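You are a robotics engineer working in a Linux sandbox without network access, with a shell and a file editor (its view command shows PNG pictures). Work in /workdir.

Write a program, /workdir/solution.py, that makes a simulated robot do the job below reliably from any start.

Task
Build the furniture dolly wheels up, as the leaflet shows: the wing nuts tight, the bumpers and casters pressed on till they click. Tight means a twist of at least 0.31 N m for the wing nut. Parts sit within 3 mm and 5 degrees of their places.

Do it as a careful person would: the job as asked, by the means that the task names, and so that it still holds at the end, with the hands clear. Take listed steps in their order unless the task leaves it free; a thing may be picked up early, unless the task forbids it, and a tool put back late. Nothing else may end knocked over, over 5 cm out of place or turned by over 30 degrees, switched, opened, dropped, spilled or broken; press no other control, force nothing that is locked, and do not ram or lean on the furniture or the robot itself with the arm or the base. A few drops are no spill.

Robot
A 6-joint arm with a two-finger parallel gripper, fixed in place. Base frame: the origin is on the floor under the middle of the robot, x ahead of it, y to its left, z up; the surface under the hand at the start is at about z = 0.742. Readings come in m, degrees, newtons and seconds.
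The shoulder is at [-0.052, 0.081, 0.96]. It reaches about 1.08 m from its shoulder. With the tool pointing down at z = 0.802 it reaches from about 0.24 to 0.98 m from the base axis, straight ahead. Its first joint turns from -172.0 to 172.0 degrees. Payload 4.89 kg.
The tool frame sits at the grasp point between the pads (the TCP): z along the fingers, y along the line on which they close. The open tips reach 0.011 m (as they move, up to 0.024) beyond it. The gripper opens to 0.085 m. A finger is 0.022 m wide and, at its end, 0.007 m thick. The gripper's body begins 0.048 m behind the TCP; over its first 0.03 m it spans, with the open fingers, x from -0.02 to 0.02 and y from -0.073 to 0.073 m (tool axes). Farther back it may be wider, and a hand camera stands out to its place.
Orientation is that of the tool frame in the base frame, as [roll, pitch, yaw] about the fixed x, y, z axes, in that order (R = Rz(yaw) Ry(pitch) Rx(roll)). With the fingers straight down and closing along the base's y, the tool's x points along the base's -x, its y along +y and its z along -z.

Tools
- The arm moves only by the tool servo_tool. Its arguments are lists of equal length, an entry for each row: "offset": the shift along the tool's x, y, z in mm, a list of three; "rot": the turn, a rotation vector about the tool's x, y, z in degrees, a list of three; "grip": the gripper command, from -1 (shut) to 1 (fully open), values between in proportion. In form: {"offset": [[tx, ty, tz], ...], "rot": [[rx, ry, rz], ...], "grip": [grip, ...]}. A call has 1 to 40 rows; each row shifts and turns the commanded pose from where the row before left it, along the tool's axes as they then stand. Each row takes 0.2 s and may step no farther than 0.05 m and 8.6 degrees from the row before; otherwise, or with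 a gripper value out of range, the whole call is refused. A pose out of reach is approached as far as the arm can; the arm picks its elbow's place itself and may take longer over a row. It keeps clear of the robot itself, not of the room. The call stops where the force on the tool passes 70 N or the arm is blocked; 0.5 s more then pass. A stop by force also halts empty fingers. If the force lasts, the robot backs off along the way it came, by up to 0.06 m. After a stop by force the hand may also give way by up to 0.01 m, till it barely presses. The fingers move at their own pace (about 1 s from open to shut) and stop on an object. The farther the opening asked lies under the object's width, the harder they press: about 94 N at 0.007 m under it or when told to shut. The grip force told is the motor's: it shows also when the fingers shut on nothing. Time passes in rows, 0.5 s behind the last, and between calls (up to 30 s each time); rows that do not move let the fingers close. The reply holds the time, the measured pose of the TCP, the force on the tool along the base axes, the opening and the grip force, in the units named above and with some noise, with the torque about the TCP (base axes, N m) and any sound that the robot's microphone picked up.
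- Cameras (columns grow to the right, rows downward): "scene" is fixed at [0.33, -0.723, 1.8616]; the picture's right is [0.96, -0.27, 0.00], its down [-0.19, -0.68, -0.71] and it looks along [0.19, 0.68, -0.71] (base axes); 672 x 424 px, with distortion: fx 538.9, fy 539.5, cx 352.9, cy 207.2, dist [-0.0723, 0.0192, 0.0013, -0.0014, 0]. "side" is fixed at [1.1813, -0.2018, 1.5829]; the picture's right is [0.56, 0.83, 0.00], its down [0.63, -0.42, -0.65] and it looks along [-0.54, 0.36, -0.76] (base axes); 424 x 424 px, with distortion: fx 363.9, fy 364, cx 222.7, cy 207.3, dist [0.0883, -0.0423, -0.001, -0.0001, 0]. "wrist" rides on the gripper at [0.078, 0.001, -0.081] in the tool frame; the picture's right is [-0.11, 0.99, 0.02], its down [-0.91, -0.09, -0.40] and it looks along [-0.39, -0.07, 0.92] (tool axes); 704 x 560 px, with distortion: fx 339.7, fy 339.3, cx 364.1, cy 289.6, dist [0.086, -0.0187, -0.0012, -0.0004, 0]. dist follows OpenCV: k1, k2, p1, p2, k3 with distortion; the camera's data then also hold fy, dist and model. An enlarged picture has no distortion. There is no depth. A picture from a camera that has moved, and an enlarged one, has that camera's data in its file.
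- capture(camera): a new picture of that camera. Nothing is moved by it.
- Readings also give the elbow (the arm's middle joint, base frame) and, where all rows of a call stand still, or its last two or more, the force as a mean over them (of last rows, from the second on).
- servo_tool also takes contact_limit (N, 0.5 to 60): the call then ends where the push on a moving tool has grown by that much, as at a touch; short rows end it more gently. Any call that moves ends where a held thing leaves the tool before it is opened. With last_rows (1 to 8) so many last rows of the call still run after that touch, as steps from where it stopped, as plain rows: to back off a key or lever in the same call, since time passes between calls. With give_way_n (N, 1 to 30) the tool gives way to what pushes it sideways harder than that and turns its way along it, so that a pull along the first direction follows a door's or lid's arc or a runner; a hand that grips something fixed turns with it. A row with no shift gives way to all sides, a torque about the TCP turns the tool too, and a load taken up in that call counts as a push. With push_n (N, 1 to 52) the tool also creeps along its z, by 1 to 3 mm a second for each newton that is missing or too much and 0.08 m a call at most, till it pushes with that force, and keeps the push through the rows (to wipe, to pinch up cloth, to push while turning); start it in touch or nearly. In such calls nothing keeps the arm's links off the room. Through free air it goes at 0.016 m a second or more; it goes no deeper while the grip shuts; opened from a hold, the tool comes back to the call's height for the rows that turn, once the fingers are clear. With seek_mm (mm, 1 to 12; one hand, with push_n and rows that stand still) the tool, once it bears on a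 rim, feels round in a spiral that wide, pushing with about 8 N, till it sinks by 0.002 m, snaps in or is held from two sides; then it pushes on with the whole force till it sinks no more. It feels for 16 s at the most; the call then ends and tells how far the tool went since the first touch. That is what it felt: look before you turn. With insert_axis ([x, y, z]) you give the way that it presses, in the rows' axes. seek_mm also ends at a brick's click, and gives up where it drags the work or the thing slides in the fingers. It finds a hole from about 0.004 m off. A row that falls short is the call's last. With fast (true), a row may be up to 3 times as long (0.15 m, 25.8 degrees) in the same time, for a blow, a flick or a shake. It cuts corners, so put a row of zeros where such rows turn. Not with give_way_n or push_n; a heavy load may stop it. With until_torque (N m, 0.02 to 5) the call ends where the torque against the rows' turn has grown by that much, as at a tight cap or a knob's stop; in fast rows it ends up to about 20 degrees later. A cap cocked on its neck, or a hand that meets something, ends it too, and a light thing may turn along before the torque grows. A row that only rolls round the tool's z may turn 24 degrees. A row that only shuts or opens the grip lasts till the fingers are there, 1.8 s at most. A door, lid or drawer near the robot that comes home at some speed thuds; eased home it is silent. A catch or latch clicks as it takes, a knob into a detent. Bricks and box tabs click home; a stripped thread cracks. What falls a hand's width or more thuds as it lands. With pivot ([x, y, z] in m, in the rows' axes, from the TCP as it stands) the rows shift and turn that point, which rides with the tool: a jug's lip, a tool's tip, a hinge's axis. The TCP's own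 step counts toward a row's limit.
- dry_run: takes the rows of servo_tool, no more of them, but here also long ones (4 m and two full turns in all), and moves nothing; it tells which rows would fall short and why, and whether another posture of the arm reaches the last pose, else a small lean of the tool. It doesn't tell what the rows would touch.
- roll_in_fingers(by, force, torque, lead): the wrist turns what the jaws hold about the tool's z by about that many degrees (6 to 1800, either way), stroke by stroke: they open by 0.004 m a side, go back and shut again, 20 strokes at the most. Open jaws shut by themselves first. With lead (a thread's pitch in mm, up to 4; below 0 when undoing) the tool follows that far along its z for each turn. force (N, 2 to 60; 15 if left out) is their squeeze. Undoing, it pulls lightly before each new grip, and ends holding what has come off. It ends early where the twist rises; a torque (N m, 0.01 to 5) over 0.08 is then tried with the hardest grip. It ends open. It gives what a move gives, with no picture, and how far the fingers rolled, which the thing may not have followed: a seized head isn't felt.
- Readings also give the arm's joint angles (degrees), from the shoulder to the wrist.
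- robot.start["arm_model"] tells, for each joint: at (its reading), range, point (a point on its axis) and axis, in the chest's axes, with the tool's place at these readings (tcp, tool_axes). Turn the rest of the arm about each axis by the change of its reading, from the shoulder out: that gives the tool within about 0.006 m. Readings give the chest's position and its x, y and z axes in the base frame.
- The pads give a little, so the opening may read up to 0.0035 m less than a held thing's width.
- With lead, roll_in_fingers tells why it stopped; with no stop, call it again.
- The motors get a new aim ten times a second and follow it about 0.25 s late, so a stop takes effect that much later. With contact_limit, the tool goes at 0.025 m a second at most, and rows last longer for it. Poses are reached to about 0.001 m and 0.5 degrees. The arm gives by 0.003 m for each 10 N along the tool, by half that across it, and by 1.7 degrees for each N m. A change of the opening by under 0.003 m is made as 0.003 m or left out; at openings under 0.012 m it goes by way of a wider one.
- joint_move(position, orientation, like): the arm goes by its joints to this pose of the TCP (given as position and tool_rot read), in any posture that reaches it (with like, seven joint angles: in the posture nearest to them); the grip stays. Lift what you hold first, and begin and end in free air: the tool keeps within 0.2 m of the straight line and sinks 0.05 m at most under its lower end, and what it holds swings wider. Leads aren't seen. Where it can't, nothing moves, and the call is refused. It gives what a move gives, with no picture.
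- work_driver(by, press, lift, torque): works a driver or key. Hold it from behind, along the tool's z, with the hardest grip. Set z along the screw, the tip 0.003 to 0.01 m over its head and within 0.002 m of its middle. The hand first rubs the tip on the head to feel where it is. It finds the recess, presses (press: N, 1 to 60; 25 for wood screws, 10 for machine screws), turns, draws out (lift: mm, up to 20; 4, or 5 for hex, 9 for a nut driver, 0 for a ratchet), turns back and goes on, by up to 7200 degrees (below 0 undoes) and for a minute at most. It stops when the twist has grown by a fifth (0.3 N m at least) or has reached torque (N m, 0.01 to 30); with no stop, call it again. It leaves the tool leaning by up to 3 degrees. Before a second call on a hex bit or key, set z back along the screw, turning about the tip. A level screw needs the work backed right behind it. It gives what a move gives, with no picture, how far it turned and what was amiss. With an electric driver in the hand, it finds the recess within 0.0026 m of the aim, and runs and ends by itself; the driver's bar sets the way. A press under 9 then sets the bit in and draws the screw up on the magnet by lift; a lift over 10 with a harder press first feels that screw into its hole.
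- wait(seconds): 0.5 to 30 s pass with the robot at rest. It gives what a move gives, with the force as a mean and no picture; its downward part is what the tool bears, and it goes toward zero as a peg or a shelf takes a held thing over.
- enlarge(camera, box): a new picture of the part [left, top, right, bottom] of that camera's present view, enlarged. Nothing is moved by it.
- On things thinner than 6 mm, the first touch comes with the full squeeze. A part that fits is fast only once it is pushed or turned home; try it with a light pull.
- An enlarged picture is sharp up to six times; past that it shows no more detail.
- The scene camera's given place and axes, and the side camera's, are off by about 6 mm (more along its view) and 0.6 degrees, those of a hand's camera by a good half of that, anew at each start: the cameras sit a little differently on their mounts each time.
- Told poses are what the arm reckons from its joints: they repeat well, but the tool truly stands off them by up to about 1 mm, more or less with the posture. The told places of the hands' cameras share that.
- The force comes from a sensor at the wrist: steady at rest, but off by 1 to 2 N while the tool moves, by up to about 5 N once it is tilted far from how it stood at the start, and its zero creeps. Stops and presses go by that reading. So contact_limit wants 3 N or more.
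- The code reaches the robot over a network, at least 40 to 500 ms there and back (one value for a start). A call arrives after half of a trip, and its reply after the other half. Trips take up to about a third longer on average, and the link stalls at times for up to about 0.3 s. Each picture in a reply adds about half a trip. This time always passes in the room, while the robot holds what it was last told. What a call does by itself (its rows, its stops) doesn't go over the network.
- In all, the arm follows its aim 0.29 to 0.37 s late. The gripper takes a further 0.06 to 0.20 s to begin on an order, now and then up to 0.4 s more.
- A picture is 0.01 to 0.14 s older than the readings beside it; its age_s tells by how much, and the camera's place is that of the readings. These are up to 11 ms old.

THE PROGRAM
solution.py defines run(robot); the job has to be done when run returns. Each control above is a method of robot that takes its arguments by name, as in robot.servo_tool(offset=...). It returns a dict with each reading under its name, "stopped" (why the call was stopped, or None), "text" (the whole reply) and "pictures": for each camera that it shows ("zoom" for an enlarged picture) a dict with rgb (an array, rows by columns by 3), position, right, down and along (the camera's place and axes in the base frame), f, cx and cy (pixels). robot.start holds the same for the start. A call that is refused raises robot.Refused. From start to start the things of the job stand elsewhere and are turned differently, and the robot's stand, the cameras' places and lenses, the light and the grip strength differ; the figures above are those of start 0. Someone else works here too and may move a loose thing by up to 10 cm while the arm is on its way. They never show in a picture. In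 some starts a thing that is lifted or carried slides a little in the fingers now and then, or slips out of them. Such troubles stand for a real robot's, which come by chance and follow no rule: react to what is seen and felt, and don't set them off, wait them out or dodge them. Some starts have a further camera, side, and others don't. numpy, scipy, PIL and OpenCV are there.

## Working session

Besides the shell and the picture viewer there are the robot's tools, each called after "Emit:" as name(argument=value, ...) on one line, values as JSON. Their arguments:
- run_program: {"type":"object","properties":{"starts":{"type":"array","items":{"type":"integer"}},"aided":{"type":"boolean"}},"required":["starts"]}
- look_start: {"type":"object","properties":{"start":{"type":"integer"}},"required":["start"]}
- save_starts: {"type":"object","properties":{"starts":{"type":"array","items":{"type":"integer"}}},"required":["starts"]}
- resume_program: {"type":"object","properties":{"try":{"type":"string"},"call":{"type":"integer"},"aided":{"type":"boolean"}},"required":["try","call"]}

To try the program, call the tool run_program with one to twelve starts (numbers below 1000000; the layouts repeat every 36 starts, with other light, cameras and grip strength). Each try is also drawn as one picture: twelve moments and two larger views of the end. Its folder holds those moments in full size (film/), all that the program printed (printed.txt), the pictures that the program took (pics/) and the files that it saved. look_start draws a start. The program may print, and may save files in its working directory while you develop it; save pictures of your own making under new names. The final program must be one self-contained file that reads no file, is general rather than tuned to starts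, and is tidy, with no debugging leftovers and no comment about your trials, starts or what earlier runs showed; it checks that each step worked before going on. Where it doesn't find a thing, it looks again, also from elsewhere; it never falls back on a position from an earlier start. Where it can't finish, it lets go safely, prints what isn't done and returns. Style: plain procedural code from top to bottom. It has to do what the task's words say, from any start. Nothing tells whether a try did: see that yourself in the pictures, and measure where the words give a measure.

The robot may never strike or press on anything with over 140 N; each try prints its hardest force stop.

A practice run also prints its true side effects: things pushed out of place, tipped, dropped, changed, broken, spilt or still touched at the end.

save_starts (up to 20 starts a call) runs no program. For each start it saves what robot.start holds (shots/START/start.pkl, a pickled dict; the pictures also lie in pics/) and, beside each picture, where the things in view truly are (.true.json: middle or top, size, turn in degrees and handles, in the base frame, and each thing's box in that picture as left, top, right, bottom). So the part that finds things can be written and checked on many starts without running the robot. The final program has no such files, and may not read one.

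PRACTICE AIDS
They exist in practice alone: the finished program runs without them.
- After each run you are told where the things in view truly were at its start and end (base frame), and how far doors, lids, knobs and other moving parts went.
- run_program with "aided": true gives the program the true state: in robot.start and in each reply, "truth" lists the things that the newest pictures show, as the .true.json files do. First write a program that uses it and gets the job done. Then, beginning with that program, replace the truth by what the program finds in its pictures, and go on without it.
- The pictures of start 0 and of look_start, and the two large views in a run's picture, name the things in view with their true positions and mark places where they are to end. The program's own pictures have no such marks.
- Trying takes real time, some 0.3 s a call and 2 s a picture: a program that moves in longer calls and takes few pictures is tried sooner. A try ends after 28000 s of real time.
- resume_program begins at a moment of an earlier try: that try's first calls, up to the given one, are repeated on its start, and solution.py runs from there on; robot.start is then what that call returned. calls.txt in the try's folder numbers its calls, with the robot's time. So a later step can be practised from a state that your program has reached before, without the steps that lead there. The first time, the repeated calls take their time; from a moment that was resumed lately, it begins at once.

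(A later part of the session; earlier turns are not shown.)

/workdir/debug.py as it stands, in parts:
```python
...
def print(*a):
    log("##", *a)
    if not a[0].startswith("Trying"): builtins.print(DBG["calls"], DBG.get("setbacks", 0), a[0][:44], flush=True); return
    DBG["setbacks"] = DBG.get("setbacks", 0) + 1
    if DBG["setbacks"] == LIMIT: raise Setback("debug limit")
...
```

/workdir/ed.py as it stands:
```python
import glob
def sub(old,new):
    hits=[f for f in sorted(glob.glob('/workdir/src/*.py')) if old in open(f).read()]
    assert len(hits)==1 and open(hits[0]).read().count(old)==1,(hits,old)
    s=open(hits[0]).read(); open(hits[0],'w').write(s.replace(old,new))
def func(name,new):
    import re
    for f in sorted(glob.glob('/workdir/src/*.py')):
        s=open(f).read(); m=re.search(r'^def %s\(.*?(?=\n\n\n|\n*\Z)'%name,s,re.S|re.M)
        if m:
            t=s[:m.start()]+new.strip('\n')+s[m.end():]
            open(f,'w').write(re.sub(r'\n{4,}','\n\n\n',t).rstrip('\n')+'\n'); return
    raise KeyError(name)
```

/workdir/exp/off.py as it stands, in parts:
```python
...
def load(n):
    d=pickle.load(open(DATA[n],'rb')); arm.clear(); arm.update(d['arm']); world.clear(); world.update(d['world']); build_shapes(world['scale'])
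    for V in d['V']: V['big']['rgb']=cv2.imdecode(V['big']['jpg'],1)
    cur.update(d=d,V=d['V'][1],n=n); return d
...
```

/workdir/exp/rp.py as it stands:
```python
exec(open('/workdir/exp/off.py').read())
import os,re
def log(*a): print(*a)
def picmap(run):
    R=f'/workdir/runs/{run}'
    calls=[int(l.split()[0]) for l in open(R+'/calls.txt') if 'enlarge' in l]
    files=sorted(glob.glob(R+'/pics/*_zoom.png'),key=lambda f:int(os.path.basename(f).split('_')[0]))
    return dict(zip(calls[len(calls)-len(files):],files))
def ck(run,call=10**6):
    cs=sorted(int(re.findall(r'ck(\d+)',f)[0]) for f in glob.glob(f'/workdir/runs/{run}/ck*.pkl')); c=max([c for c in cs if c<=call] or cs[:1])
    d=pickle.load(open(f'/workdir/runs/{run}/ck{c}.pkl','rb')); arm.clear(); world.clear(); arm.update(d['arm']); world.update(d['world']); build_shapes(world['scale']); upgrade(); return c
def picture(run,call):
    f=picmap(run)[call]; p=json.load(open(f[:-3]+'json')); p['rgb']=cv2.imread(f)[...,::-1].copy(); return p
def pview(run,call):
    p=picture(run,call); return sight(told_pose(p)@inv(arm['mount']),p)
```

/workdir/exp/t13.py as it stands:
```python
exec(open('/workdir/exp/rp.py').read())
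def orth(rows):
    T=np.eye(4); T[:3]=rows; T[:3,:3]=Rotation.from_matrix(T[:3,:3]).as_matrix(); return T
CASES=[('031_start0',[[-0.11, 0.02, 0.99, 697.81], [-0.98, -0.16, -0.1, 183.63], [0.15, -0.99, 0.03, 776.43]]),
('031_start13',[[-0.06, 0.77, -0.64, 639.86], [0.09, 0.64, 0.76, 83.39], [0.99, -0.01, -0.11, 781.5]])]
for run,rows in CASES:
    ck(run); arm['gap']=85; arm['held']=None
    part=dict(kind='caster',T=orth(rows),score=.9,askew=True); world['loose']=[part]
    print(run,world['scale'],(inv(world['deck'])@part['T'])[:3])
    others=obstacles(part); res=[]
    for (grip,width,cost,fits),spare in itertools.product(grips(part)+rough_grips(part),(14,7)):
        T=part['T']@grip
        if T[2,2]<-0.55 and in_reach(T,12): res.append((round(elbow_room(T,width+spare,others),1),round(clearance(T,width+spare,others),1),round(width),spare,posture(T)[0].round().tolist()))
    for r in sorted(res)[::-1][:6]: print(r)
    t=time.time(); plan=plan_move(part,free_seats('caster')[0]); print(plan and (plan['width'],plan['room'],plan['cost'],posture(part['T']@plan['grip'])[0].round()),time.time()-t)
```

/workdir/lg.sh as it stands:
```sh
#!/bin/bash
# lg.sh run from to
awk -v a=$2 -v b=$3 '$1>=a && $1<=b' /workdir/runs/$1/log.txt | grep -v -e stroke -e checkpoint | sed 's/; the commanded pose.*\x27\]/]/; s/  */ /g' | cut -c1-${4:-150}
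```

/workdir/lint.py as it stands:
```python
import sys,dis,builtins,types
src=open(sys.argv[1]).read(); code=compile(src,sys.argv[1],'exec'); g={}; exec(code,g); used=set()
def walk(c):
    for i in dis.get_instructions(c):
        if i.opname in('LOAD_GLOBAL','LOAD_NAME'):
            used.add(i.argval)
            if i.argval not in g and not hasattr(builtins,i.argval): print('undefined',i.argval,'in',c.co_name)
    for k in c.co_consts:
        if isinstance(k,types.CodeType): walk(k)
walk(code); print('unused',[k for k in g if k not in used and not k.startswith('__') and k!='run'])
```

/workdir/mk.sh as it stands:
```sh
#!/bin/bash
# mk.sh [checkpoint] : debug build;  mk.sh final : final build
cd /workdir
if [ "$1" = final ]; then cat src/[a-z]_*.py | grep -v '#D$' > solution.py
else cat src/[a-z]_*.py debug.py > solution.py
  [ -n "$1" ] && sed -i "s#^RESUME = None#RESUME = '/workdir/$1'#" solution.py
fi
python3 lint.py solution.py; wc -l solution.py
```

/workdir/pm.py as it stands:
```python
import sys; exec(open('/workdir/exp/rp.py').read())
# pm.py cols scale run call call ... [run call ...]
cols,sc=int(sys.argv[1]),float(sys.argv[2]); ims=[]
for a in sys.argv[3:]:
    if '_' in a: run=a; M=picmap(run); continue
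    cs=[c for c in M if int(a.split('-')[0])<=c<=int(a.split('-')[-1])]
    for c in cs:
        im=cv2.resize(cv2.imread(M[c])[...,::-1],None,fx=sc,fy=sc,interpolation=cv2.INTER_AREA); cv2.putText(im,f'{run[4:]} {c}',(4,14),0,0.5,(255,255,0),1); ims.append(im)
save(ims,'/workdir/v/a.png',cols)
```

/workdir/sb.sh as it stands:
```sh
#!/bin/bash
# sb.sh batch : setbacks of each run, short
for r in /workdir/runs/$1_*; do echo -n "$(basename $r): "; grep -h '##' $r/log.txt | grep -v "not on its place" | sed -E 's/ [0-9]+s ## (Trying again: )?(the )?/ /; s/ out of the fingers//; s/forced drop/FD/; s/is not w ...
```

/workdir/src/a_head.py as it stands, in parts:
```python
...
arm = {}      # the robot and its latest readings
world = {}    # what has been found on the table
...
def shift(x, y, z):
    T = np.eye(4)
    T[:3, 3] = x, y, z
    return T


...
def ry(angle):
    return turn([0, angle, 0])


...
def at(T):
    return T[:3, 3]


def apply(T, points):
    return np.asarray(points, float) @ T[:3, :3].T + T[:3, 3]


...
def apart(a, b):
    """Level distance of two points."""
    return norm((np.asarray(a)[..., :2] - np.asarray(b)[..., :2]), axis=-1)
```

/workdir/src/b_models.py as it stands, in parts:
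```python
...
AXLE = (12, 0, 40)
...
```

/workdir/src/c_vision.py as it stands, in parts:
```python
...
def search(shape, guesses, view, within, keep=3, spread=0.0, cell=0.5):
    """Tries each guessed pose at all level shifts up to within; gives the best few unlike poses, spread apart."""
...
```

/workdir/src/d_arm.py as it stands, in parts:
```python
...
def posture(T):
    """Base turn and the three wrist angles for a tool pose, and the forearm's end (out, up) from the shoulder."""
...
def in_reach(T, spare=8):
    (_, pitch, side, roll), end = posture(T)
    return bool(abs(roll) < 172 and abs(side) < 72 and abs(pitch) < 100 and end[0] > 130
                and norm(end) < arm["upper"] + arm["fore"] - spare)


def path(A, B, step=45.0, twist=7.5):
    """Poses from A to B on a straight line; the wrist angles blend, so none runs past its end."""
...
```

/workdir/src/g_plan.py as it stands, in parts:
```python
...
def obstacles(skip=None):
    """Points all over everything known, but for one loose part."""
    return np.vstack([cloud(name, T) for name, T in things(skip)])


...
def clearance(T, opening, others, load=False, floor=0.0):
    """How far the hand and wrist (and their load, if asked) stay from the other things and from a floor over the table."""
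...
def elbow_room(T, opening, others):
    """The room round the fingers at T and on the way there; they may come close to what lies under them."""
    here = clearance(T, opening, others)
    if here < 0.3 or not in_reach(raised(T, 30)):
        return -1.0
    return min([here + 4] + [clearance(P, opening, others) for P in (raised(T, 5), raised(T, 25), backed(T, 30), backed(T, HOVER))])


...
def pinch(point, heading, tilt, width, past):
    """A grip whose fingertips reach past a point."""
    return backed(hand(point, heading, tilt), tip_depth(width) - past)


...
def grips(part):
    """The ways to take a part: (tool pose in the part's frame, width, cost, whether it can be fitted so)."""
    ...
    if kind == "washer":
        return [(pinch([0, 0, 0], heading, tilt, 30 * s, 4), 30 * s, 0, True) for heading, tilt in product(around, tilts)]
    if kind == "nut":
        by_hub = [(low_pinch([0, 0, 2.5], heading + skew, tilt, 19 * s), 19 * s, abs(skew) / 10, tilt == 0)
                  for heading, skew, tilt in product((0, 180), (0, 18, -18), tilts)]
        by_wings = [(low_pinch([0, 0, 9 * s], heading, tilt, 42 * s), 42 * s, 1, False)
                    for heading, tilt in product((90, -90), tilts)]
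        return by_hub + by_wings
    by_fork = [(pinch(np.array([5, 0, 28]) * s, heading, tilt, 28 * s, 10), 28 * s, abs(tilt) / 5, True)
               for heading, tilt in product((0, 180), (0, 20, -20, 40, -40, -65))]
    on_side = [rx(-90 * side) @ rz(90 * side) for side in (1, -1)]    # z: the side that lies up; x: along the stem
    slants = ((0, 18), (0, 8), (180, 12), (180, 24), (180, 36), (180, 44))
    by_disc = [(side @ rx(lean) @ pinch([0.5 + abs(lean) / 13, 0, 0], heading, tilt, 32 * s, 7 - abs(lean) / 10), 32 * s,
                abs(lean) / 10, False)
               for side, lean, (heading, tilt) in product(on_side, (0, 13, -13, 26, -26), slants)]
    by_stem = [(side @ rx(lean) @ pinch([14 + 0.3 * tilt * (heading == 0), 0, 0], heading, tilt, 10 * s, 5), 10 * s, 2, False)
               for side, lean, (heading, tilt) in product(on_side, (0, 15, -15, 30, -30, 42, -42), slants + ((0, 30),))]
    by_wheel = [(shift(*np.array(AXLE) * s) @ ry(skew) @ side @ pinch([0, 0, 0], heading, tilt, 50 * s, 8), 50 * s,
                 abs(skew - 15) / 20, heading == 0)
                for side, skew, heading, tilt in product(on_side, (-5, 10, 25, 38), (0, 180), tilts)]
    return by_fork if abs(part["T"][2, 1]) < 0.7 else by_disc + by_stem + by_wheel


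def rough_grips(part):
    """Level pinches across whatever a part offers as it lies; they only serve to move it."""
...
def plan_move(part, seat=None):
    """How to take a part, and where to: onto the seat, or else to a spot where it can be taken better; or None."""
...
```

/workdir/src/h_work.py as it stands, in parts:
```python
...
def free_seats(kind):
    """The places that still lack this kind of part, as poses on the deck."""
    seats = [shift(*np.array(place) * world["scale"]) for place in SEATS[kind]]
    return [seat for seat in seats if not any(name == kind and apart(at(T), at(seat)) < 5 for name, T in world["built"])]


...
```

```bash
cd /workdir && python3 - <<'EOF'
from ed import *
sub('''    by_fork = [(pinch(np.array([5, 0, 28]) * s, heading, tilt, 28 * s, 10), 28 * s, abs(tilt) / 5, True)
               for heading, tilt in product((0, 180), (0, 20, -20, 40, -40, -65))]''',
'''    by_fork = [(pinch(np.array([5, 0, 28]) * s, heading, tilt, 28 * s, 10), 28 * s, min(abs(tilt) / 5, 8), True)
               for heading, tilt in product((0, 180), range(-105, 106, 21))]''')
sub('''product(on_side, (0, 15, -15, 30, -30, 42, -42), slants + ((0, 30),))]''','''product(on_side, range(-84, 85, 14), slants + ((0, 30),))]''')
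sub('''    by_wheel = [(shift(*np.array(AXLE) * s) @ ry(skew) @ side @ pinch([0, 0, 0], heading, tilt, 50 * s, 8), 50 * s,
                 abs(skew - 15) / 20, heading == 0)
                for side, skew, heading, tilt in product(on_side, (-5, 10, 25, 38), (0, 180), tilts)]
    return by_fork if abs(part["T"][2, 1]) < 0.7 else by_disc + by_stem + by_wheel''',
'''    by_wheel = [(shift(*np.array(AXLE) * s) @ ry(skew) @ side @ pinch([0, 0, 0], heading, tilt, 50 * s, past), 50 * s,
                 abs(skew - 15) / 20 + 8 - past, heading == 0 and past == 8)
                for side, skew, heading, tilt, past in product(on_side, (-5, 10, 25, 38), (0, 180), tilts, (8, 1))]
    return by_stem + (by_fork if abs(part["T"][2, 1]) < 0.7 else by_disc + by_wheel)''')
EOF
python3 exp/t13.py | grep -v '^ \['
```

```text
031_start0 1.0367329261734772 [[  0.75   0.14   0.64 170.89]
(np.float64(5.0), np.float64(1.0), 52, 14, [3.0, -8.0, -0.0, 48.0])
(np.float64(5.0), np.float64(1.0), 52, 14, [3.0, -8.0, -0.0, -132.0])
(-1.0, np.float64(0.3), 52, 14, [-0.0, -16.0, 8.0, 44.0])
(-1.0, np.float64(0.3), 52, 14, [-0.0, -16.0, 8.0, -136.0])
(-1.0, np.float64(0.1), 52, 14, [6.0, 0.0, -9.0, 50.0])
(-1.0, np.float64(0.1), 52, 14, [6.0, 0.0, -9.0, -130.0])
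(np.float64(51.83664630867386), np.float64(5.033504545018872), np.float64(22.549093443574847), array([ 3., -8., -0., 48.])) 1.9436676502227783
031_start13 1.0453186392774536 [[ -0.11  -0.13  -0.99 177.04]
(np.float64(14.6), np.float64(10.6), 10, 14, [-13.0, -11.0, 15.0, -145.0])
(np.float64(14.6), np.float64(10.6), 10, 7, [-13.0, -11.0, 15.0, -145.0])
(np.float64(14.0), np.float64(10.0), 10, 14, [-9.0, -18.0, 7.0, -138.0])
(np.float64(13.8), np.float64(9.8), 10, 7, [-9.0, -18.0, 7.0, -138.0])
(np.float64(12.4), np.float64(8.4), 10, 14, [-12.0, -27.0, 13.0, -143.0])
(np.float64(12.4), np.float64(8.4), 10, 7, [-15.0, -23.0, 20.0, -151.0])
(np.float64(10.453186392774537), np.float64(6.372703575410938), np.float64(22.09252356589006), array([ -26.,   15.,   45., -157.])) 0.7167181968688965
```

```bash
cd /workdir && ./mk.sh && echo 'DROPS.update(washer=2, nut=1, caster=2); LIMIT = 40' >> solution.py
```

```text
unused []
1910 solution.py
```

Emit:
run_program(starts=[4,7,18,19,6,1])

```text
start 4: the program ran to its end; ended at 2140 s after 1374 calls; force stops 0; side effects: none; picture: runs/039_start4/film.png
truly, at the start (base frame, m): caster batten middle [0.473, 0.587, 0.751], turned -148.0 degrees; caster batten middle [0.358, 0.617, 0.751], turned 22.0 degrees; washer middle [0.659, -0.036, 0.759], turned -57.0 degrees; washer middle [0.727, 0.008, 0.759], turned -57.0 degrees; washer middle [0.794, 0.051, 0.759], turned -57.0 degrees; washer middle [0.861, 0.095, 0.759], turned -57.0 degrees; corner bumper middle [0.278, 0.707, 0.746], turned 134.0 degrees; wing nut middle [0.653, -0.132, 0.749], turned -163.0 degrees; caster middle [0.855, -0.11, 0.754], turned -25.0 degrees; corner bumper middle [0.642, 0.761, 0.746], turned 124.0 degrees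; wing nut middle [0.892, 0.046, 0.757], turned -105.0 degrees; caster middle [0.952, -0.058, 0.754], turned -30.0 degrees; corner bumper middle [0.164, 0.663, 0.746], turned -134.0 degrees; wing nut middle [0.712, -0.175, 0.749], turned -176.0 degrees; caster middle [0.908, 0.232, 0.754], turned -41.0 degrees; corner bumper middle [0.522, 0.786, 0.746], turned 81.0 degrees
truly, at the end (base frame, m): caster batten middle [0.529, 0.291, 0.769], turned 123.0 degrees; caster batten middle [0.633, 0.359, 0.769], turned -57.0 degrees; washer middle [0.66, 0.318, 0.781], turned 135.0 degrees; washer middle [0.607, 0.399, 0.781], turned -18.0 degrees; washer middle [0.503, 0.331, 0.781], turned -28.0 degrees; washer middle [0.555, 0.251, 0.781], turned -50.0 degrees; corner bumper middle [0.771, 0.237, 0.764], turned 87.0 degrees; wing nut middle [0.555, 0.25, 0.793], turned 105.0 degrees; caster middle [0.565, 0.463, 0.797], turned -57.0 degrees; corner bumper middle [0.579, 0.534, 0.764], turned 115.0 degrees; wing nut middle [0.66, 0.318, 0.793], turned 106.0 degrees; caster middle [0.601, 0.18, 0.797], turned -57.0 degrees; corner bumper middle [0.391, 0.413, 0.764], turned 78.0 degrees; wing nut middle [0.607, 0.399, 0.793], turned 114.0 degrees; caster middle [0.706, 0.248, 0.797], turned -57.0 degrees; corner bumper middle [0.584, 0.116, 0.764], turned 34.0 degrees
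1374 25 The dolly is built.

start 7: the program ran to its end; ended at 2283 s after 1303 calls; force stops 0; side effects: none; picture: runs/039_start7/film.png
truly, at the start (base frame, m): caster batten middle [0.07, 0.645, 0.749], turned 57.0 degrees; caster batten middle [-0.025, 0.692, 0.749], turned 52.0 degrees; washer middle [0.462, 0.178, 0.757], turned -53.0 degrees; washer middle [0.505, 0.239, 0.757], turned -47.0 degrees; washer middle [0.548, 0.299, 0.757], turned 141.0 degrees; washer middle [0.591, 0.359, 0.757], turned -41.0 degrees; corner bumper middle [-0.126, 0.665, 0.745], turned -60.0 degrees; wing nut middle [0.732, 0.371, 0.748], turned -174.0 degrees; caster middle [0.213, 0.347, 0.752], turned 145.0 degrees; corner bumper middle [-0.124, 0.766, 0.745], turned 126.0 degrees; wing nut middle [0.684, 0.198, 0.748], turned 1.0 degrees; caster middle [0.45, 0.278, 0.773], turned -35.0 degrees; corner bumper middle [-0.017, 0.889, 0.745], turned 22.0 degrees; wing nut middle [0.62, 0.559, 0.748], turned -4.0 degrees; caster middle [0.741, 0.274, 0.752], turned -159.0 degrees; corner bumper middle [0.09, 0.92, 0.745], turned 158.0 degrees
truly, at the end (base frame, m): caster batten middle [0.347, 0.56, 0.766], turned 130.0 degrees; caster batten middle [0.259, 0.486, 0.766], turned 130.0 degrees; washer middle [0.287, 0.452, 0.777], turned -150.0 degrees; washer middle [0.32, 0.594, 0.777], turned 8.0 degrees; washer middle [0.231, 0.52, 0.777], turned 173.0 degrees; washer middle [0.376, 0.525, 0.777], turned -18.0 degrees; corner bumper middle [0.487, 0.464, 0.762], turned -131.0 degrees; wing nut middle [0.231, 0.52, 0.788], turned 171.0 degrees; caster middle [0.425, 0.466, 0.791], turned -50.0 degrees; corner bumper middle [0.329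, 0.332, 0.762], turned 66.0 degrees; wing nut middle [0.319, 0.594, 0.788], turned -81.0 degrees; caster middle [0.458, 0.376, 0.752], turned -3.0 degrees; corner bumper middle [0.278, 0.714, 0.762], turned -8.0 degrees; wing nut middle [0.376, 0.526, 0.788], turned -25.0 degrees; caster middle [0.337, 0.393, 0.791], turned -50.0 degrees; corner bumper middle [0.12, 0.582, 0.762], turned 157.0 degrees
1301 14 No caster is found that the hand can take.
1303 14 Not done: 1 x caster.

start 18: the program ran to its end; ended at 2220 s after 1360 calls; force stops 1, the hardest at 70 N; side effects: none; picture: runs/039_start18/film.png
truly, at the start (base frame, m): caster batten middle [0.491, 0.569, 0.752], turned -157.0 degrees; caster batten middle [0.31, 0.589, 0.752], turned 15.0 degrees; washer middle [0.609, -0.046, 0.76], turned -70.0 degrees; washer middle [0.678, -0.014, 0.76], turned -58.0 degrees; washer middle [0.747, 0.02, 0.76], turned 124.0 degrees; washer middle [0.816, 0.054, 0.76], turned 119.0 degrees; corner bumper middle [0.315, 0.449, 0.747], turned -32.0 degrees; wing nut middle [0.766, -0.121, 0.75], turned -66.0 degrees; caster middle [0.693, -0.181, 0.755], turned 136.0 degrees; corner bumper middle [0.33, 0.722, 0.747], turned -69.0 degrees; wing nut middle [0.935, -0.045, 0.75], turned 115.0 degrees; caster middle [1.002, -0.026, 0.755], turned -179.0 degrees; corner bumper middle [0.496, 0.713, 0.747], turned 0.0 degrees; wing nut middle [0.776, 0.396, 0.75], turned -32.0 degrees; caster middle [0.453, 0.14, 0.755], turned -82.0 degrees; corner bumper middle [0.232, 0.674, 0.747], turned 52.0 degrees
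truly, at the end (base frame, m): caster batten middle [0.452, 0.627, 0.769], turned 58.0 degrees; caster batten middle [0.554, 0.565, 0.769], turned -122.0 degrees; washer middle [0.578, 0.603, 0.781], turned -98.0 degrees; washer middle [0.477, 0.666, 0.781], turned -86.0 degrees; washer middle [0.53, 0.524, 0.781], turned -86.0 degrees; washer middle [0.428, 0.587, 0.781], turned 60.0 degrees; corner bumper middle [0.505, 0.395, 0.765], turned -132.0 degrees; wing nut middle [0.428, 0.587, 0.792], turned -2.0 degrees; caster middle [0.385, 0.52, 0.795], turned -122.0 degrees; corner bumper middle [0.683, 0.684, 0.765], turned -160.0 degrees; wing nut middle [0.477, 0.666, 0.792], turned 4.0 degrees; caster middle [1.002, -0.026, 0.755], turned -179.0 degrees; corner bumper middle [0.501, 0.796, 0.765], turned -82.0 degrees; wing nut middle [0.578, 0.603, 0.792], turned 176.0 degrees; caster middle [0.488, 0.457, 0.795], turned -121.0 degrees; corner bumper middle [0.323, 0.507, 0.765], turned -97.0 degrees
1358 40 Giving up: debug limit.
1360 40 Not done: 3 x caster.

start 19: the program ran to its end; ended at 2426 s after 1182 calls; force stops 1, the hardest at 70 N; side effects: none; picture: runs/039_start19/film.png
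truly, at the start (base frame, m): caster batten middle [0.482, 0.571, 0.762], turned 37.0 degrees; caster batten middle [0.442, 0.622, 0.762], turned 40.0 degrees; washer middle [0.716, 0.009, 0.771], turned -59.0 degrees; washer middle [0.788, 0.052, 0.771], turned 98.0 degrees; washer middle [0.863, 0.096, 0.771], turned 108.0 degrees; washer middle [0.937, 0.141, 0.771], turned 122.0 degrees; corner bumper middle [0.391, 0.698, 0.757], turned -127.0 degrees; wing nut middle [0.829, -0.102, 0.76], turned 80.0 degrees; caster middle [0.674, 0.076, 0.789], turned -45.0 degrees; corner bumper middle [0.658, 0.773, 0.757], turned 93.0 degrees; wing nut middle [0.957, 0.059, 0.769], turned 76.0 degrees; caster middle [0.508, 0.24, 0.765], turned 57.0 degrees; corner bumper middle [0.288, 0.653, 0.757], turned 145.0 degrees; wing nut middle [0.752, -0.039, 0.769], turned -158.0 degrees; caster middle [0.974, 0.274, 0.765], turned -14.0 degrees; corner bumper middle [0.4, 0.841, 0.757], turned 137.0 degrees
truly, at the end (base frame, m): caster batten middle [0.689, 0.413, 0.782], turned -54.0 degrees; caster batten middle [0.58, 0.336, 0.782], turned -55.0 degrees; washer middle [0.658, 0.456, 0.795], turned 5.0 degrees; washer middle [0.549, 0.379, 0.795], turned 123.0 degrees; washer middle [0.609, 0.295, 0.795], turned 83.0 degrees; washer middle [0.719, 0.372, 0.795], turned 134.0 degrees; corner bumper middle [0.646, 0.151, 0.777], turned 162.0 degrees; wing nut middle [0.549, 0.379, 0.808], turned 76.0 degrees; caster middle [0.771, 0.298, 0.811], turned -55.0 degrees; corner bumper middle [0.426, 0.461, 0.777], turned 127.0 degrees; wing nut middle [0.718, 0.372, 0.808], turned -120.0 degrees; caster middle [0.662, 0.221, 0.811], turned -55.0 degrees; corner bumper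 middle [0.842, 0.29, 0.777], turned 81.0 degrees; wing nut middle [0.659, 0.456, 0.808], turned 74.0 degrees; caster middle [0.503, 0.446, 0.811], turned -55.0 degrees; corner bumper middle [0.622, 0.599, 0.777], turned 164.0 degrees
1182 11 The dolly is built.

start 6: the program ran to its end; ended at 2511 s after 1396 calls; force stops 0; side effects: dolly nut1 on the floor; picture: runs/039_start6/film.png
truly, at the start (base frame, m): caster batten middle [0.524, 0.347, 0.757], turned 25.0 degrees; caster batten middle [0.628, 0.654, 0.757], turned -87.0 degrees; washer middle [0.559, -0.233, 0.765], turned -78.0 degrees; washer middle [0.634, -0.218, 0.765], turned -78.0 degrees; washer middle [0.71, -0.202, 0.765], turned -78.0 degrees; washer middle [0.785, -0.186, 0.765], turned -78.0 degrees; corner bumper middle [0.505, 0.442, 0.753], turned 152.0 degrees; wing nut middle [0.536, -0.374, 0.755], turned -54.0 degrees; caster middle [0.425, -0.03, 0.76], turned 112.0 degrees; corner bumper middle [0.497, 0.585, 0.753], turned -85.0 degrees; wing nut middle [0.749, -0.254, 0.763], turned 168.0 degrees; caster middle [0.93, -0.242, 0.76], turned 48.0 degrees; corner bumper middle [0.415, 0.624, 0.753], turned 168.0 degrees; wing nut middle [0.829, -0.085, 0.755], turned -76.0 degrees; caster middle [0.666, -0.416, 0.76], turned 3.0 degrees; corner bumper middle [0.751, 0.406, 0.753], turned 80.0 degrees
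truly, at the end (base frame, m): caster batten middle [0.645, 0.119, 0.775], turned -77.0 degrees; caster batten middle [0.527, 0.092, 0.775], turned 103.0 degrees; washer middle [0.654, 0.073, 0.786], turned -74.0 degrees; washer middle [0.633, 0.163, 0.786], turned -37.0 degrees; washer middle [0.518, 0.137, 0.786], turned -48.0 degrees; washer middle [0.538, 0.047, 0.786], turned -70.0 degrees; corner bumper middle [0.728, -0.036, 0.77], turned 105.0 degrees; wing nut middle [0.889, 0.001, 0.012], turned 148.0 degrees; caster middle [0.425, -0.03, 0.76], turned 112.0 degrees; corner bumper middle [0.653, 0.294, 0.77], turned -120.0 degrees; wing nut middle [0.518, 0.137, 0.798], turned 138.0 degrees; caster middle [0.93, -0.242, 0.76], turned 48.0 degrees; corner bumper middle [0.519, -0.083, 0.77], turned 101.0 degrees; wing nut middle [0.654, 0.074, 0.798], turned -53.0 degrees; caster middle [0.666, -0.416, 0.76], turned 3.0 degrees; corner bumper middle [0.444, 0.247, 0.77], turned 43.0 degrees
1393 7 No nut is found that the hand can take.
1396 7 Not done: 1 x nut, 4 x caster.

start 1: the program ran to its end; ended at 2309 s after 1170 calls; force stops 0; side effects: none; picture: runs/039_start1/film.png
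truly, at the start (base frame, m): caster batten middle [0.406, 0.547, 0.76], turned 17.0 degrees; caster batten middle [0.341, 0.628, 0.76], turned 15.0 degrees; washer middle [0.622, -0.048, 0.768], turned 107.0 degrees; washer middle [0.695, -0.008, 0.768], turned -59.0 degrees; washer middle [0.765, 0.031, 0.768], turned -71.0 degrees; washer middle [0.836, 0.067, 0.768], turned -73.0 degrees; corner bumper middle [0.328, 0.391, 0.755], turned -149.0 degrees; wing nut middle [0.901, -0.067, 0.758], turned -55.0 degrees; caster middle [0.586, 0.018, 0.785], turned -62.0 degrees; corner bumper middle [0.576, 0.846, 0.755], turned -175.0 degrees; wing nut middle [0.996, 0.088, 0.758], turned -73.0 degrees; caster middle [0.658, 0.057, 0.785], turned -62.0 degrees; corner bumper middle [0.503, 0.743, 0.755], turned -90.0 degrees; wing nut middle [0.719, -0.172, 0.758], turned 89.0 degrees; caster middle [0.501, 0.087, 0.762], turned 20.0 degrees; corner bumper middle [0.361, 0.808, 0.755], turned -106.0 degrees
truly, at the end (base frame, m): caster batten middle [0.624, 0.356, 0.778], turned -60.0 degrees; caster batten middle [0.515, 0.293, 0.778], turned -60.0 degrees; washer middle [0.649, 0.315, 0.79], turned -103.0 degrees; washer middle [0.599, 0.398, 0.79], turned -3.0 degrees; washer middle [0.491, 0.334, 0.79], turned -48.0 degrees; washer middle [0.54, 0.25, 0.79], turned -56.0 degrees; corner bumper middle [0.758, 0.227, 0.773], turned 172.0 degrees; wing nut middle [0.491, 0.334, 0.802], turned -144.0 degrees; caster middle [0.582, 0.177, 0.806], turned -60.0 degrees; corner bumper middle [0.382, 0.421, 0.773], turned 175.0 degrees; wing nut middle [0.54, 0.25, 0.802], turned 24.0 degrees; caster middle [0.56, 0.466, 0.806], turned -60.0 degrees; corner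 bumper middle [0.563, 0.113, 0.773], turned -141.0 degrees; wing nut middle [0.6, 0.398, 0.802], turned 42.0 degrees; caster middle [0.692, 0.241, 0.806], turned -60.0 degrees; corner bumper middle [0.577, 0.536, 0.773], turned -123.0 degrees
1170 16 The dolly is built.
```

```bash
cd /workdir && ./sb.sh 039 900
```

```text
039_start1: 210 bumper moved;379 FD washer;439 noshut washer;454 noshut washer;472 FD washer;488 fingers met something beside the washer;500 fingers met something beside the washer;623 FD nut;871 FD caster;902 FD caster;1018 caster slipped;1170 The dolly is built;

039_start18: 400 FD washer;421 noshut washer;442 FD washer;507 FD nut;750 nut slipped;912 FD caster;944 FD caster;1012 deck is not to be seen;1043 deck is not to be seen;1073 deck is not to be seen;1103 deck is not to be seen;1118 caster slipped;1128 deck is not to be seen;1138 deck is not to be seen;1148 deck is not to be seen;1158 deck is not to be seen;1168 deck is not to be seen;1178 deck is not to be seen;1188 deck is not to be seen;1198 deck is not to be seen;1208 deck is not to be seen;1218 deck is not to be seen;1228 deck is not to be seen;1238 deck is not to be seen;1248 deck is not to be seen;1258 deck is not to be seen;1268 deck is not to be seen;1278 deck is not to be seen;1288 deck is not to be seen;1298 deck is not to be seen;1308 deck is not to be seen;1318 deck is not to be seen;1328 deck is not to be seen;1338 deck is not to be seen;1348 deck is not to be seen;1358 deck is not to be 

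039_start19: 188 bumper moved;430 FD washer;476 washer slipped;494 arm was stopped on its way;868 FD nut;980 FD caster;1006 FD caster;1182 The dolly is built;

039_start4: 173 bumper slipped;241 bumper lies the other way up;435 FD washer;453 noshut washer;469 noshut washer;485 noshut washer;497 washer moved;512 noshut washer;527 noshut washer;542 noshut washer;557 noshut washer;572 noshut washer;587 noshut washer;602 noshut washer;618 noshut washer;637 FD washer;692 noshut washer;752 FD nut;1033 FD caster;1071 arm was stopped on its way;1374 The dolly is built;

039_start6: 299 FD washer;321 FD washer;377 noshut washer;437 FD nut;996 nut moved;1393 No nut is found that the hand can take;1396 Not done: 1 x nut, 4 x caster;

039_start7: 343 FD washer;362 noshut washer;378 noshut washer;391 there is no room for the fingers;401 noshut washer;421 FD washer;499 noshut washer;732 FD nut;816 FD caster;840 FD caster;1301 No caster is found that the hand can take;1303 Not done: 1 x caster;
```

```bash
cd /workdir && ./lg.sh 039_start18 944 1012 190 | grep -v -e lead; echo; ./lg.sh 039_start19 476 497 190; echo; ./lg.sh 039_start4 1055 1075 190
```

```text
944 1553s FORCED caster [-253.4 -19.9 137.3]
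944 1553s ## Trying again: forced drop caster.
950 1558s found caster [-291.5 -10. 15.5] -0.02 0.96
950 1558s plan caster [-291. -10. 15.] 48.21 11.26 0.52 [47. 2. -2. -0.] [ 47. -90. -39. 10.]
953 1564s confirm caster [0.4 0.1 0.5] [ 0.1 -0.8 -0.3] 0.89
955 1565s confirm caster [-0.1 0.3 0. ] [ 0. -0. 0.] 0.95
957 1570s gripped caster 48.0 48.21 33.9 [-0.1 -0.5 -0.1]
958 1570s in hand [ 0.4 -0.3 -0.1] [-0.2 0. 0. ] [-0.2 -0.2 0.2] [-0.2 0.2 0. ] 0.94
961 1577s check grip [-0.1 0. -0. ] [ 0.3 -0. -0. ] 0.92 48.0 -26.5
962 1577s check deck [-0.6 -0.4 -0.6] [-0.1 -0.2 0.1] 0.83
963 1577s marks [[0.8, 0.8, -0.0, 0.14]]
969 1582s deck again [0.3 0.3 0. ] 0.95
971 1591s check grip [-0.4 0. 0.4] [ 0.1 0.1 -0. ] 0.91 48.0 -25.48
972 1591s check deck [-0.2 -0.3 -0.6] [-0.1 -0.2 0. ] 0.84
973 1591s marks [[-0.2, 0.5, -0.0, 0.18]]
975 1596s tip in [-0.1 0.2 17.6] [ 0.4 2.2 -0.2]
976 1599s righted [-0.6 0.2 16.3] [ 0.4 2. -1.9]
977 1602s slid on [-0.6 0.5 2.9] 20.25 4.0 [ 0.4 2.2 -1.5]
982 1610s check deck [ 0.3 0.2 -0.1] [ 0.1 -0.1 -0.1] 0.86
983 1610s on seat caster [0.2 0.5 1. ] [ 0.2 0.1 -0.5] 0.84
983 1610s found caster [-123.7 -59.3 43.4] 1.0 1.0
983 1610s plan caster [-124. -59. 43.] 27.0 25.35 0.11 [28. 0. -0. 33.] [ 2. 0. -0. -124.]
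986 1615s confirm caster [-0.1 0.3 -0.1] [0.4 0.4 0.3] 0.79
988 1616s confirm caster [0. 0.1 0. ] [-0. 0. -0.2] 0.85
990 1621s gripped caster 26.7 27.0 33.7 [-0.2 0. 0.1]
991 1621s in hand [-0.2 -0.5 -0.1] [-0.2 0.6 -0. ] [-0.2 -0. 0.8] [-0. -0.3 -0. ] 0.89
994 1629s check grip [0.1 0.2 2. ] [ 0. -0.6 -0.6] 0.84 26.7 0
995 1629s check deck [-0.2 -0.1 0.2] [-0.1 -0.2 0.1] 0.98
996 1629s marks [[-0.5, -0.2, 0.0, 0.98]]
998 1635s slid on [ 0.5 -0.1 3.8] 20.25 0.0 [1.6 0.2 1.4]
1000 1641s slid on [0.7 0. 3.5] 20.25 0.0 [-0.5 0.1 9.7]
1002 1646s ! ['heard: snap'] [591.4 152. 827.3] [-2.9 0.2 1.8]
1002 1646s slid on [-0.2 0.3 2.6] 20.25 0.0 [-2.9 0.2 1.8]
1005 1649s check grip [2.8 0. 2.5] [-0.7 5.8 1.1] 0.92 27.3 0
1006 1649s check deck [ 1.9 0.9 -0.2] [ 0. -0.1 0.6] 0.24
1012 1654s deck again [ 10.9 -73.1 0. ] 0.16
1012 1654s ## Trying again: the deck is not to be seen.
1012 1654s aside [-292.3 -19.5 16.7] [ 0.1 -0.8 0.6] [ 34.4 -45.8 22.7 -68.7]

476 806s ! ['stopped in row 3: the force on the tool passed its limit at 70 N (the readings are from after the stop); the c'] [545. 643.6 775.1] [ 0.4 1. -1.2]
476 806s ## Trying again: the washer slipped out of the fingers.
482 817s found washer [-335. 114. -0.] 1.0 0.98
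482 817s plan washer [-335. 114. -0.] 32.35 5.71 5.05 [ 45. 35. 9. -12.] [20. 36. -3. 4.]
485 824s confirm washer [-0.5 -0.4 -0. ] [-0. 0. -0.] 1.0
487 826s confirm washer [ 0.1 0.3 -0. ] [-0. 0. 0.] 1.0
491 837s gripped washer 30.0 32.35 31.8 [ 0.5 0.1 -0.3]
492 837s in hand [0.3 0.9 0. ] [-0. 0. 0.] [-0.1 -0.1 0. ] [-0.1 0. 0. ] 1.0
494 841s ! ['stopped in row 2: the held thing left the tool] [529.5 707.3 844.3] [-0.6 0.8 -2.2]
494 841s ## Trying again: the arm was stopped on its way.

1055 1678s inspect caster [ -3.7 166.6 89. ] 0.24 False [[-0.64, -0.03, -0.77, 782.97], [-0.77, 0.04, 0.64, 425.6], [0.01, 1.0, -0.04, 754.02]]
1055 1678s lead caster 0.41
1061 1701s inspect caster [-47.5 1.9 93.1] 0.3 False [[-0.87, -0.02, -0.49, 592.01], [-0.49, 0.05, 0.87, 315.84], [0.01, 1.0, -0.05, 772.51]]
1061 1701s plan caster [504. 2. 17.] 50.22 12.76 1.28 [-20. 0. 3. -95.] [ 51. -90. -52. -10.]
1064 1731s confirm caster [0.4 0.4 0.2] [ 0.2 -0.1 0.1] 0.96
1066 1732s confirm caster [-0.1 0.5 0. ] [ 0. -0. -0.] 0.92
1068 1736s gripped caster 49.6 50.22 75.3 [0.4 0.3 0. ]
1069 1736s in hand [0. 0.2 0.1] [ 0. -0.5 0.5] [-0.1 -0.4 0.2] [-0.3 0. -0.1] 0.91
1071 1740s ! ['stopped in row 5: the held thing left the tool] [ 847.9 -133.4 887.8] [-0.8 -0.2 0.7]
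1071 1740s ## Trying again: the arm was stopped on its way.
1075 1746s check deck [-0. 0. 0.3] [-0.1 0.2 -0. ] 0.92
```

```bash
cd /workdir && ./lg.sh 039_start4 440 636 130 | grep -e plan -e gripped | sed 's/washer//' | cut -d' ' -f1,3- | paste - - | cut -c1-170; ./lg.sh 039_start19 465 476 130 | grep -e plan -e gripped -e 'in hand' ; ./lg.sh 039_start1 472 520 130 | grep -e plan -e gripped -e '!';  ./lg.sh 039_start7 840 1400 190 | grep -e 'plan' -e found -e FORCED | head -14; ./lg.sh 039_start6 437 450 150
```

```text
445 plan  [69. 28. 18.] 30.18 6.59 18.32 [ 14. 0. 0. -16.] False	453 gripped  26.4 30.18 0.0 [0.6 0.3 1.4]
460 plan  [69. 28. 18.] 30.18 6.38 20.31 [ 16. -19. -5. -13.] False	469 gripped  22.3 30.18 0.1 [0.6 0.3 2. ]
476 plan  [72. 28. 18.] 30.18 6.59 20.51 [ 14. 0. 0. 164.] False	485 gripped  22.8 30.18 0.7 [ 0.2 -0.1 2. ]
492 plan  [74. 28. 18.] 30.18 6.5 22.58 [ 15. -19. -5. 166.] False	504 plan  [73. 28. 18.] 30.18 3.1 24.68 [ 11. 19. 6. -18.] False
512 gripped  26.8 30.18 0.9 [-0.9 0.6 -0. ]	519 plan  [73. 28. 18.] 30.18 3.56 25.49 [ 9. 33. 12. -18.] False
527 gripped  26.8 30.18 0.0 [-0.1 0.2 0. ]	534 plan  [74. 28. 18.] 30.15 1.62 26.78 [ 13. 0. 0. -37.] False
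542 gripped  26.8 30.15 0.1 [ 0.4 -0.3 1.6]	549 plan  [74. 28. 18.] 30.18 2.69 27.43 [ 11. 19. 6. 162.] False
557 gripped  26.4 30.18 0.0 [-0.1 -0.6 0.2]	564 plan  [74. 28. 18.] 30.18 5.76 27.9 [ 6. 47. 18. 164.] False
572 gripped  26.4 30.18 0.8 [-0. -0.4 -0.2]	579 plan  [75. 28. 18.] 30.18 3.42 27.85 [ 8. 33. 12. 162.] False
587 gripped  26.0 30.18 0.0 [-0.1 0. -0.2]	594 plan  [75. 28. 18.] 30.18 6.59 28.32 [ 13. 0. 0. -17.] False
602 gripped  26.4 30.18 0.1 [-0.3 0.2 1.8]	610 plan  [74. 28. 18.] 30.15 1.3 28.84 [ 13. 0. 0. 143.] False
618 gripped  26.8 30.15 0.3 [ 0.9 -0.1 1.4]	625 plan  [75. 28. 18.] 30.18 6.65 30.32 [ 15. -19. -5. -14.] False
634 gripped  28.1 30.18 30.6 [ 0.2 0.6 -0. ]	
465 786s plan washer [-271. 91. -0.] 32.35 5.71 4.04 [43. 36. 1. -2.] [19. 36. 1. -1.]
474 804s gripped washer 30.3 32.35 39.7 [-0.4 0.5 -0.1]
475 804s in hand [-0.5 1.3 0. ] [-0. -0. 0.] [-0.2 -0.3 0.1] [-0.3 -0.4 0.3] 1.0
482 744s plan washer [-67. 165. -0.] 30.49 5.74 6.54 [ 25. 21. 8. -19.] [17. 22. -0. 1.]
494 764s plan washer [-67. 165. -0.] 30.49 5.9 7.77 [28. 22. -3. 7.] [16. 22. 2. -4.]
506 784s plan washer [-67. 165. -0.] 30.49 5.9 9.2 [ 26. 22. 3. 172.] [ 16. -22. 0. 1.]
515 804s gripped washer 28.0 30.49 29.6 [-0.2 -0.4 0.3]
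840 1315s FORCED caster [ 14.7 -92.7 117.7]
855 1330s found caster [ -16.6 -249.7 15.2] -0.04 0.88
855 1330s plan caster [219. 14. 15.] None
855 1330s plan caster [ -17. -250. 15.] 46.17 10.85 2.73 [ 62. -3. -1. -163.] [ 85. -90. -55. -10.]
880 1378s found caster [-118.1 -58.5 41.7] 1.0 1.0
880 1378s plan caster [219. 14. 15.] None
880 1378s plan caster [-118. -58. 42.] 25.86 24.05 0.08 [65. -1. -0. 14.] [39. 0. 0. 89.]
904 1415s plan caster [219. 14. 15.] None
904 1415s plan caster [219. 14. 15.] None
904 1415s plan caster [485. 175. 15.] 46.17 10.38 1.01 [14. 3. -2. 73.] [ 85. -90. -55. -10.]
927 1459s found caster [-118.1 -58.1 41.7] 1.0 1.0
927 1459s plan caster [219. 14. 15.] None
927 1459s plan caster [-118. -58. 42.] 25.86 24.05 0.08 [65. -1. -0. 14.] [39. 0. 0. 89.]
951 1498s plan caster [219. 14. 15.] None
437 526s ! ['heard: thud'] [ 536.6 -374.6 849.3] [-0.3 -0.6 -0.7]
437 526s FORCED nut [ 457. -154.6 78.3]
437 526s ## Trying again: forced drop nut.
441 532s check deck [ 0.7 -0.1 0.6] [-0. 0.2 -0. ] 0.9
442 532s on seat nut [-2. 4.7 -5.4] [ 0.1 0.1 170.5] 0.2
442 532s ## Trying again: the nut is not on its place.
446 539s lead nut 0.4
```

```bash
cd /workdir && ls runs/039_start6/film | head -20; python3 - <<'EOF'
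import cv2,glob,numpy as np
ims=[cv2.imread(sorted(glob.glob(f'/workdir/runs/039_start{n}/film/*'))[k]) for n,k in ((6,0),(7,-1))]
h=min(i.shape[0] for i in ims); cv2.imwrite('/workdir/v/a.png',np.hstack([cv2.resize(i,None,fx=h/i.shape[0],fy=h/i.shape[0]) for i in ims]))
EOF
./lg.sh 039_start6 424 437 150; ./lg.sh 039_start7 816 835 220 | grep -e inspect -e found
```

```text
00_0s.png
01_75s.png
02_124s.png
03_252s.png
04_388s.png
05_662s.png
06_816s.png
07_1123s.png
08_1383s.png
09_1906s.png
10_2233s.png
11_2511s.png
426 511s check deck [-0.5 0. 0.4] [ 0. -0.1 0.1] 0.9
427 511s on seat washer [0.5 0.3 0. ] [ 0. -0. 0.] 0.91
427 511s plan nut [ 457. -154. -0.] 18.29 7.32 0.0 [-51. 0. 0. 3.] [3. 0. 0. 0.]
430 516s confirm nut [-0.6 -0. 0. ] [ 0. -0. -0.4] 0.99
432 518s confirm nut [0. 0.1 0. ] [-0. -0. 0.4] 0.97
434 522s gripped nut 17.3 18.29 93.8 [ 0. -0.4 0. ]
435 522s in hand [-0.3 0.1 0. ] [ 0. -0. -0.1] [-0.1 0.4 0.5] [ 0.5 -0.5 -0.1] 0.97
437 526s ! ['heard: thud'] [ 536.6 -374.6 849.3] [-0.3 -0.6 -0.7]
437 526s FORCED nut [ 457. -154.6 78.3]
437 526s ## Trying again: forced drop nut.
830 1293s found caster [218.6 13.6 15. ] -0.04 0.94
```

View /workdir/v/a.png

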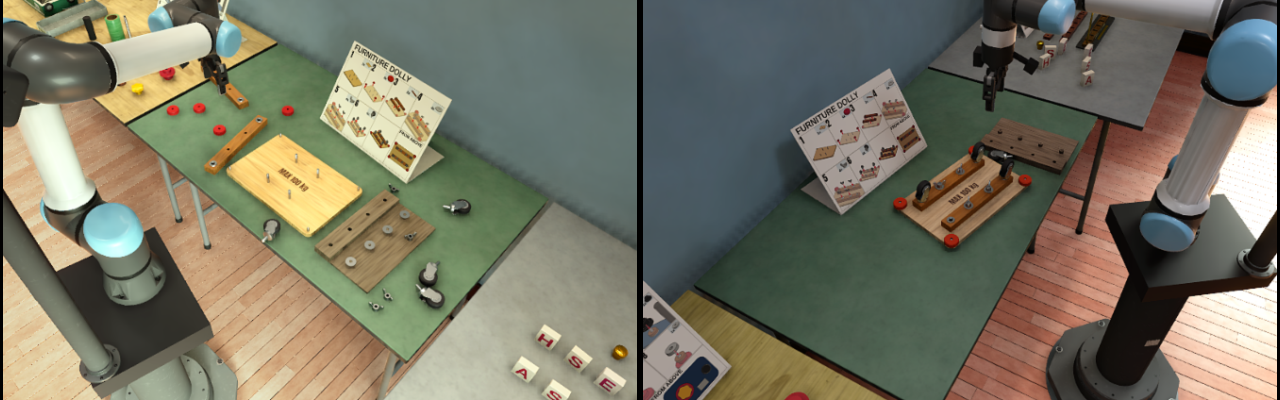

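```bash
cd /workdir && cat > exp/t18.py <<'EOF'
exec(open('/workdir/exp/rp.py').read())
for f in sorted(glob.glob('runs/0[1-9]*_start*/log.txt')):
    run=f.split('/')[1]
    if int(run[:3])<int(sys.argv[1]) or run[:3] in ('028','029','030','032','034','035','036','037','038'): continue
    L=open(f).read().split('\n'); out=[]; t0=0
    cks=glob.glob(f'runs/{run}/ck*.pkl')
    if not cks: continue
    w=pickle.load(open(sorted(cks,key=os.path.getmtime)[0],'rb'))['world']
    for i,l in enumerate(L):
        if ' in hand ' in l: t0=int(l.split()[1][:-1])
        if 'slipped out' in l:
            m=re.search(r"'\] \[([^\]]*)\]",L[i-1]); kind=l.split('the ')[1].split()[0]
            p=apply(inv(w['deck']),[float(x) for x in m.group(1).split()]).round().astype(int).tolist() if m else None
            out.append('%s %ds %s'%(kind,int(l.split()[1][:-1])-t0,p))
    if out and len(out)<5: print(run,'; '.join(out))
EOF
python3 exp/t18.py 16; grep -l "floor" runs/*/*.txt runs/*/*.json 2>/dev/null | head; ls runs/039_start6
```

```text
016_start1 caster 3s [155, -181, 57]
016_start9 nut 5s [423, 109, 94]
021_start1 caster 2s [275, -62, 108]
021_start12 batten 4s [-228, 46, 166]; caster 3s [-135, -61, 132]
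021_start14 washer 3s [166, 17, 90]
021_start17 bumper 6s [126, 115, 106]
021_start3 batten 2s [-250, -32, 50]; batten 4s [-262, 8, 167]; batten 3s [-333, 18, 50]; nut 4s [337, -116, 110]
021_start6 bumper 3s [-331, -4, 106]; batten 1s [-250, -11, 50]
021_start9 caster 5s [-251, -58, 129]
026_start14 caster 3s [29, 170, 158]
031_start0 washer 6s None; washer 6s None; washer 2s None; washer 7s None
039_start1 caster 3s [-132, -61, 132]
039_start18 nut 1s [385, -45, 41]; caster 7s [-46, 60, 151]
039_start19 washer 2s [-270, 83, 28]
039_start4 bumper 6s [155, 124, 107]
calls.txt
ck1396.pkl
ck161.pkl
ck182.pkl
ck203.pkl
ck224.pkl
ck245.pkl
ck267.pkl
ck289.pkl
ck300.pkl
ck305.pkl
ck323.pkl
ck348.pkl
ck369.pkl
ck379.pkl
ck406.pkl
ck427.pkl
ck438.pkl
ck443.pkl
ck513.pkl
ck575.pkl
ck636.pkl
ck997.pkl
film
film.png
log.txt
pics
printed.txt
solution.py
```

```bash
cd /workdir && cat > exp/t19.py <<'EOF'
exec(open('/workdir/exp/rp.py').read())
run=sys.argv[1]; ck(run,int(sys.argv[2])); arm['gap']=85; arm['held']=None; D=inv(world['deck'])
part=min(world['loose'],key=lambda p: apart(at(D@p['T']),[float(sys.argv[3]),float(sys.argv[4])]))
print((D@part['T'])[:3].round(2).tolist(),at(D@world['rack']))
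others=obstacles(part); res=[]
for (grip,width,cost,fits),spare in itertools.product(grips(part)+rough_grips(part),(14,7)):
    T=part['T']@grip
    if T[2,2]<-0.55 and in_reach(T,12): res.append((round(float(elbow_room(T,width+spare,others)),1),round(float(clearance(T,width+spare,others)),1),round(width),spare,posture(T)[0].round().tolist()))
for r in sorted(res)[::-1][:4]: print(r)
t=time.time(); plan=plan_move(part,free_seats(part['kind'])[0]); print(plan and (plan['width'],plan['room'],plan['cost'],posture(part['T']@plan['grip'])[0].round()),time.time()-t)
EOF
python3 exp/t19.py 039_start7 900 219 14; python3 pm.py 3 0.6 039_start7 829-830
```

```text
[[0.68, 0.03, -0.73, 219.12], [0.74, -0.03, 0.68, 13.53], [-0.0, -1.0, -0.04, 15.04]] [337.41   8.33   0.  ]
(-1.0, 0.0, 59, 14, [48.0, -31.0, -41.0, -47.0])
(-1.0, 0.0, 59, 14, [47.0, -31.0, -42.0, -48.0])
(-1.0, 0.0, 59, 14, [47.0, -31.0, -42.0, -49.0])
(-1.0, 0.0, 59, 14, [44.0, -17.0, -31.0, 121.0])
None 1.3023898601531982
```

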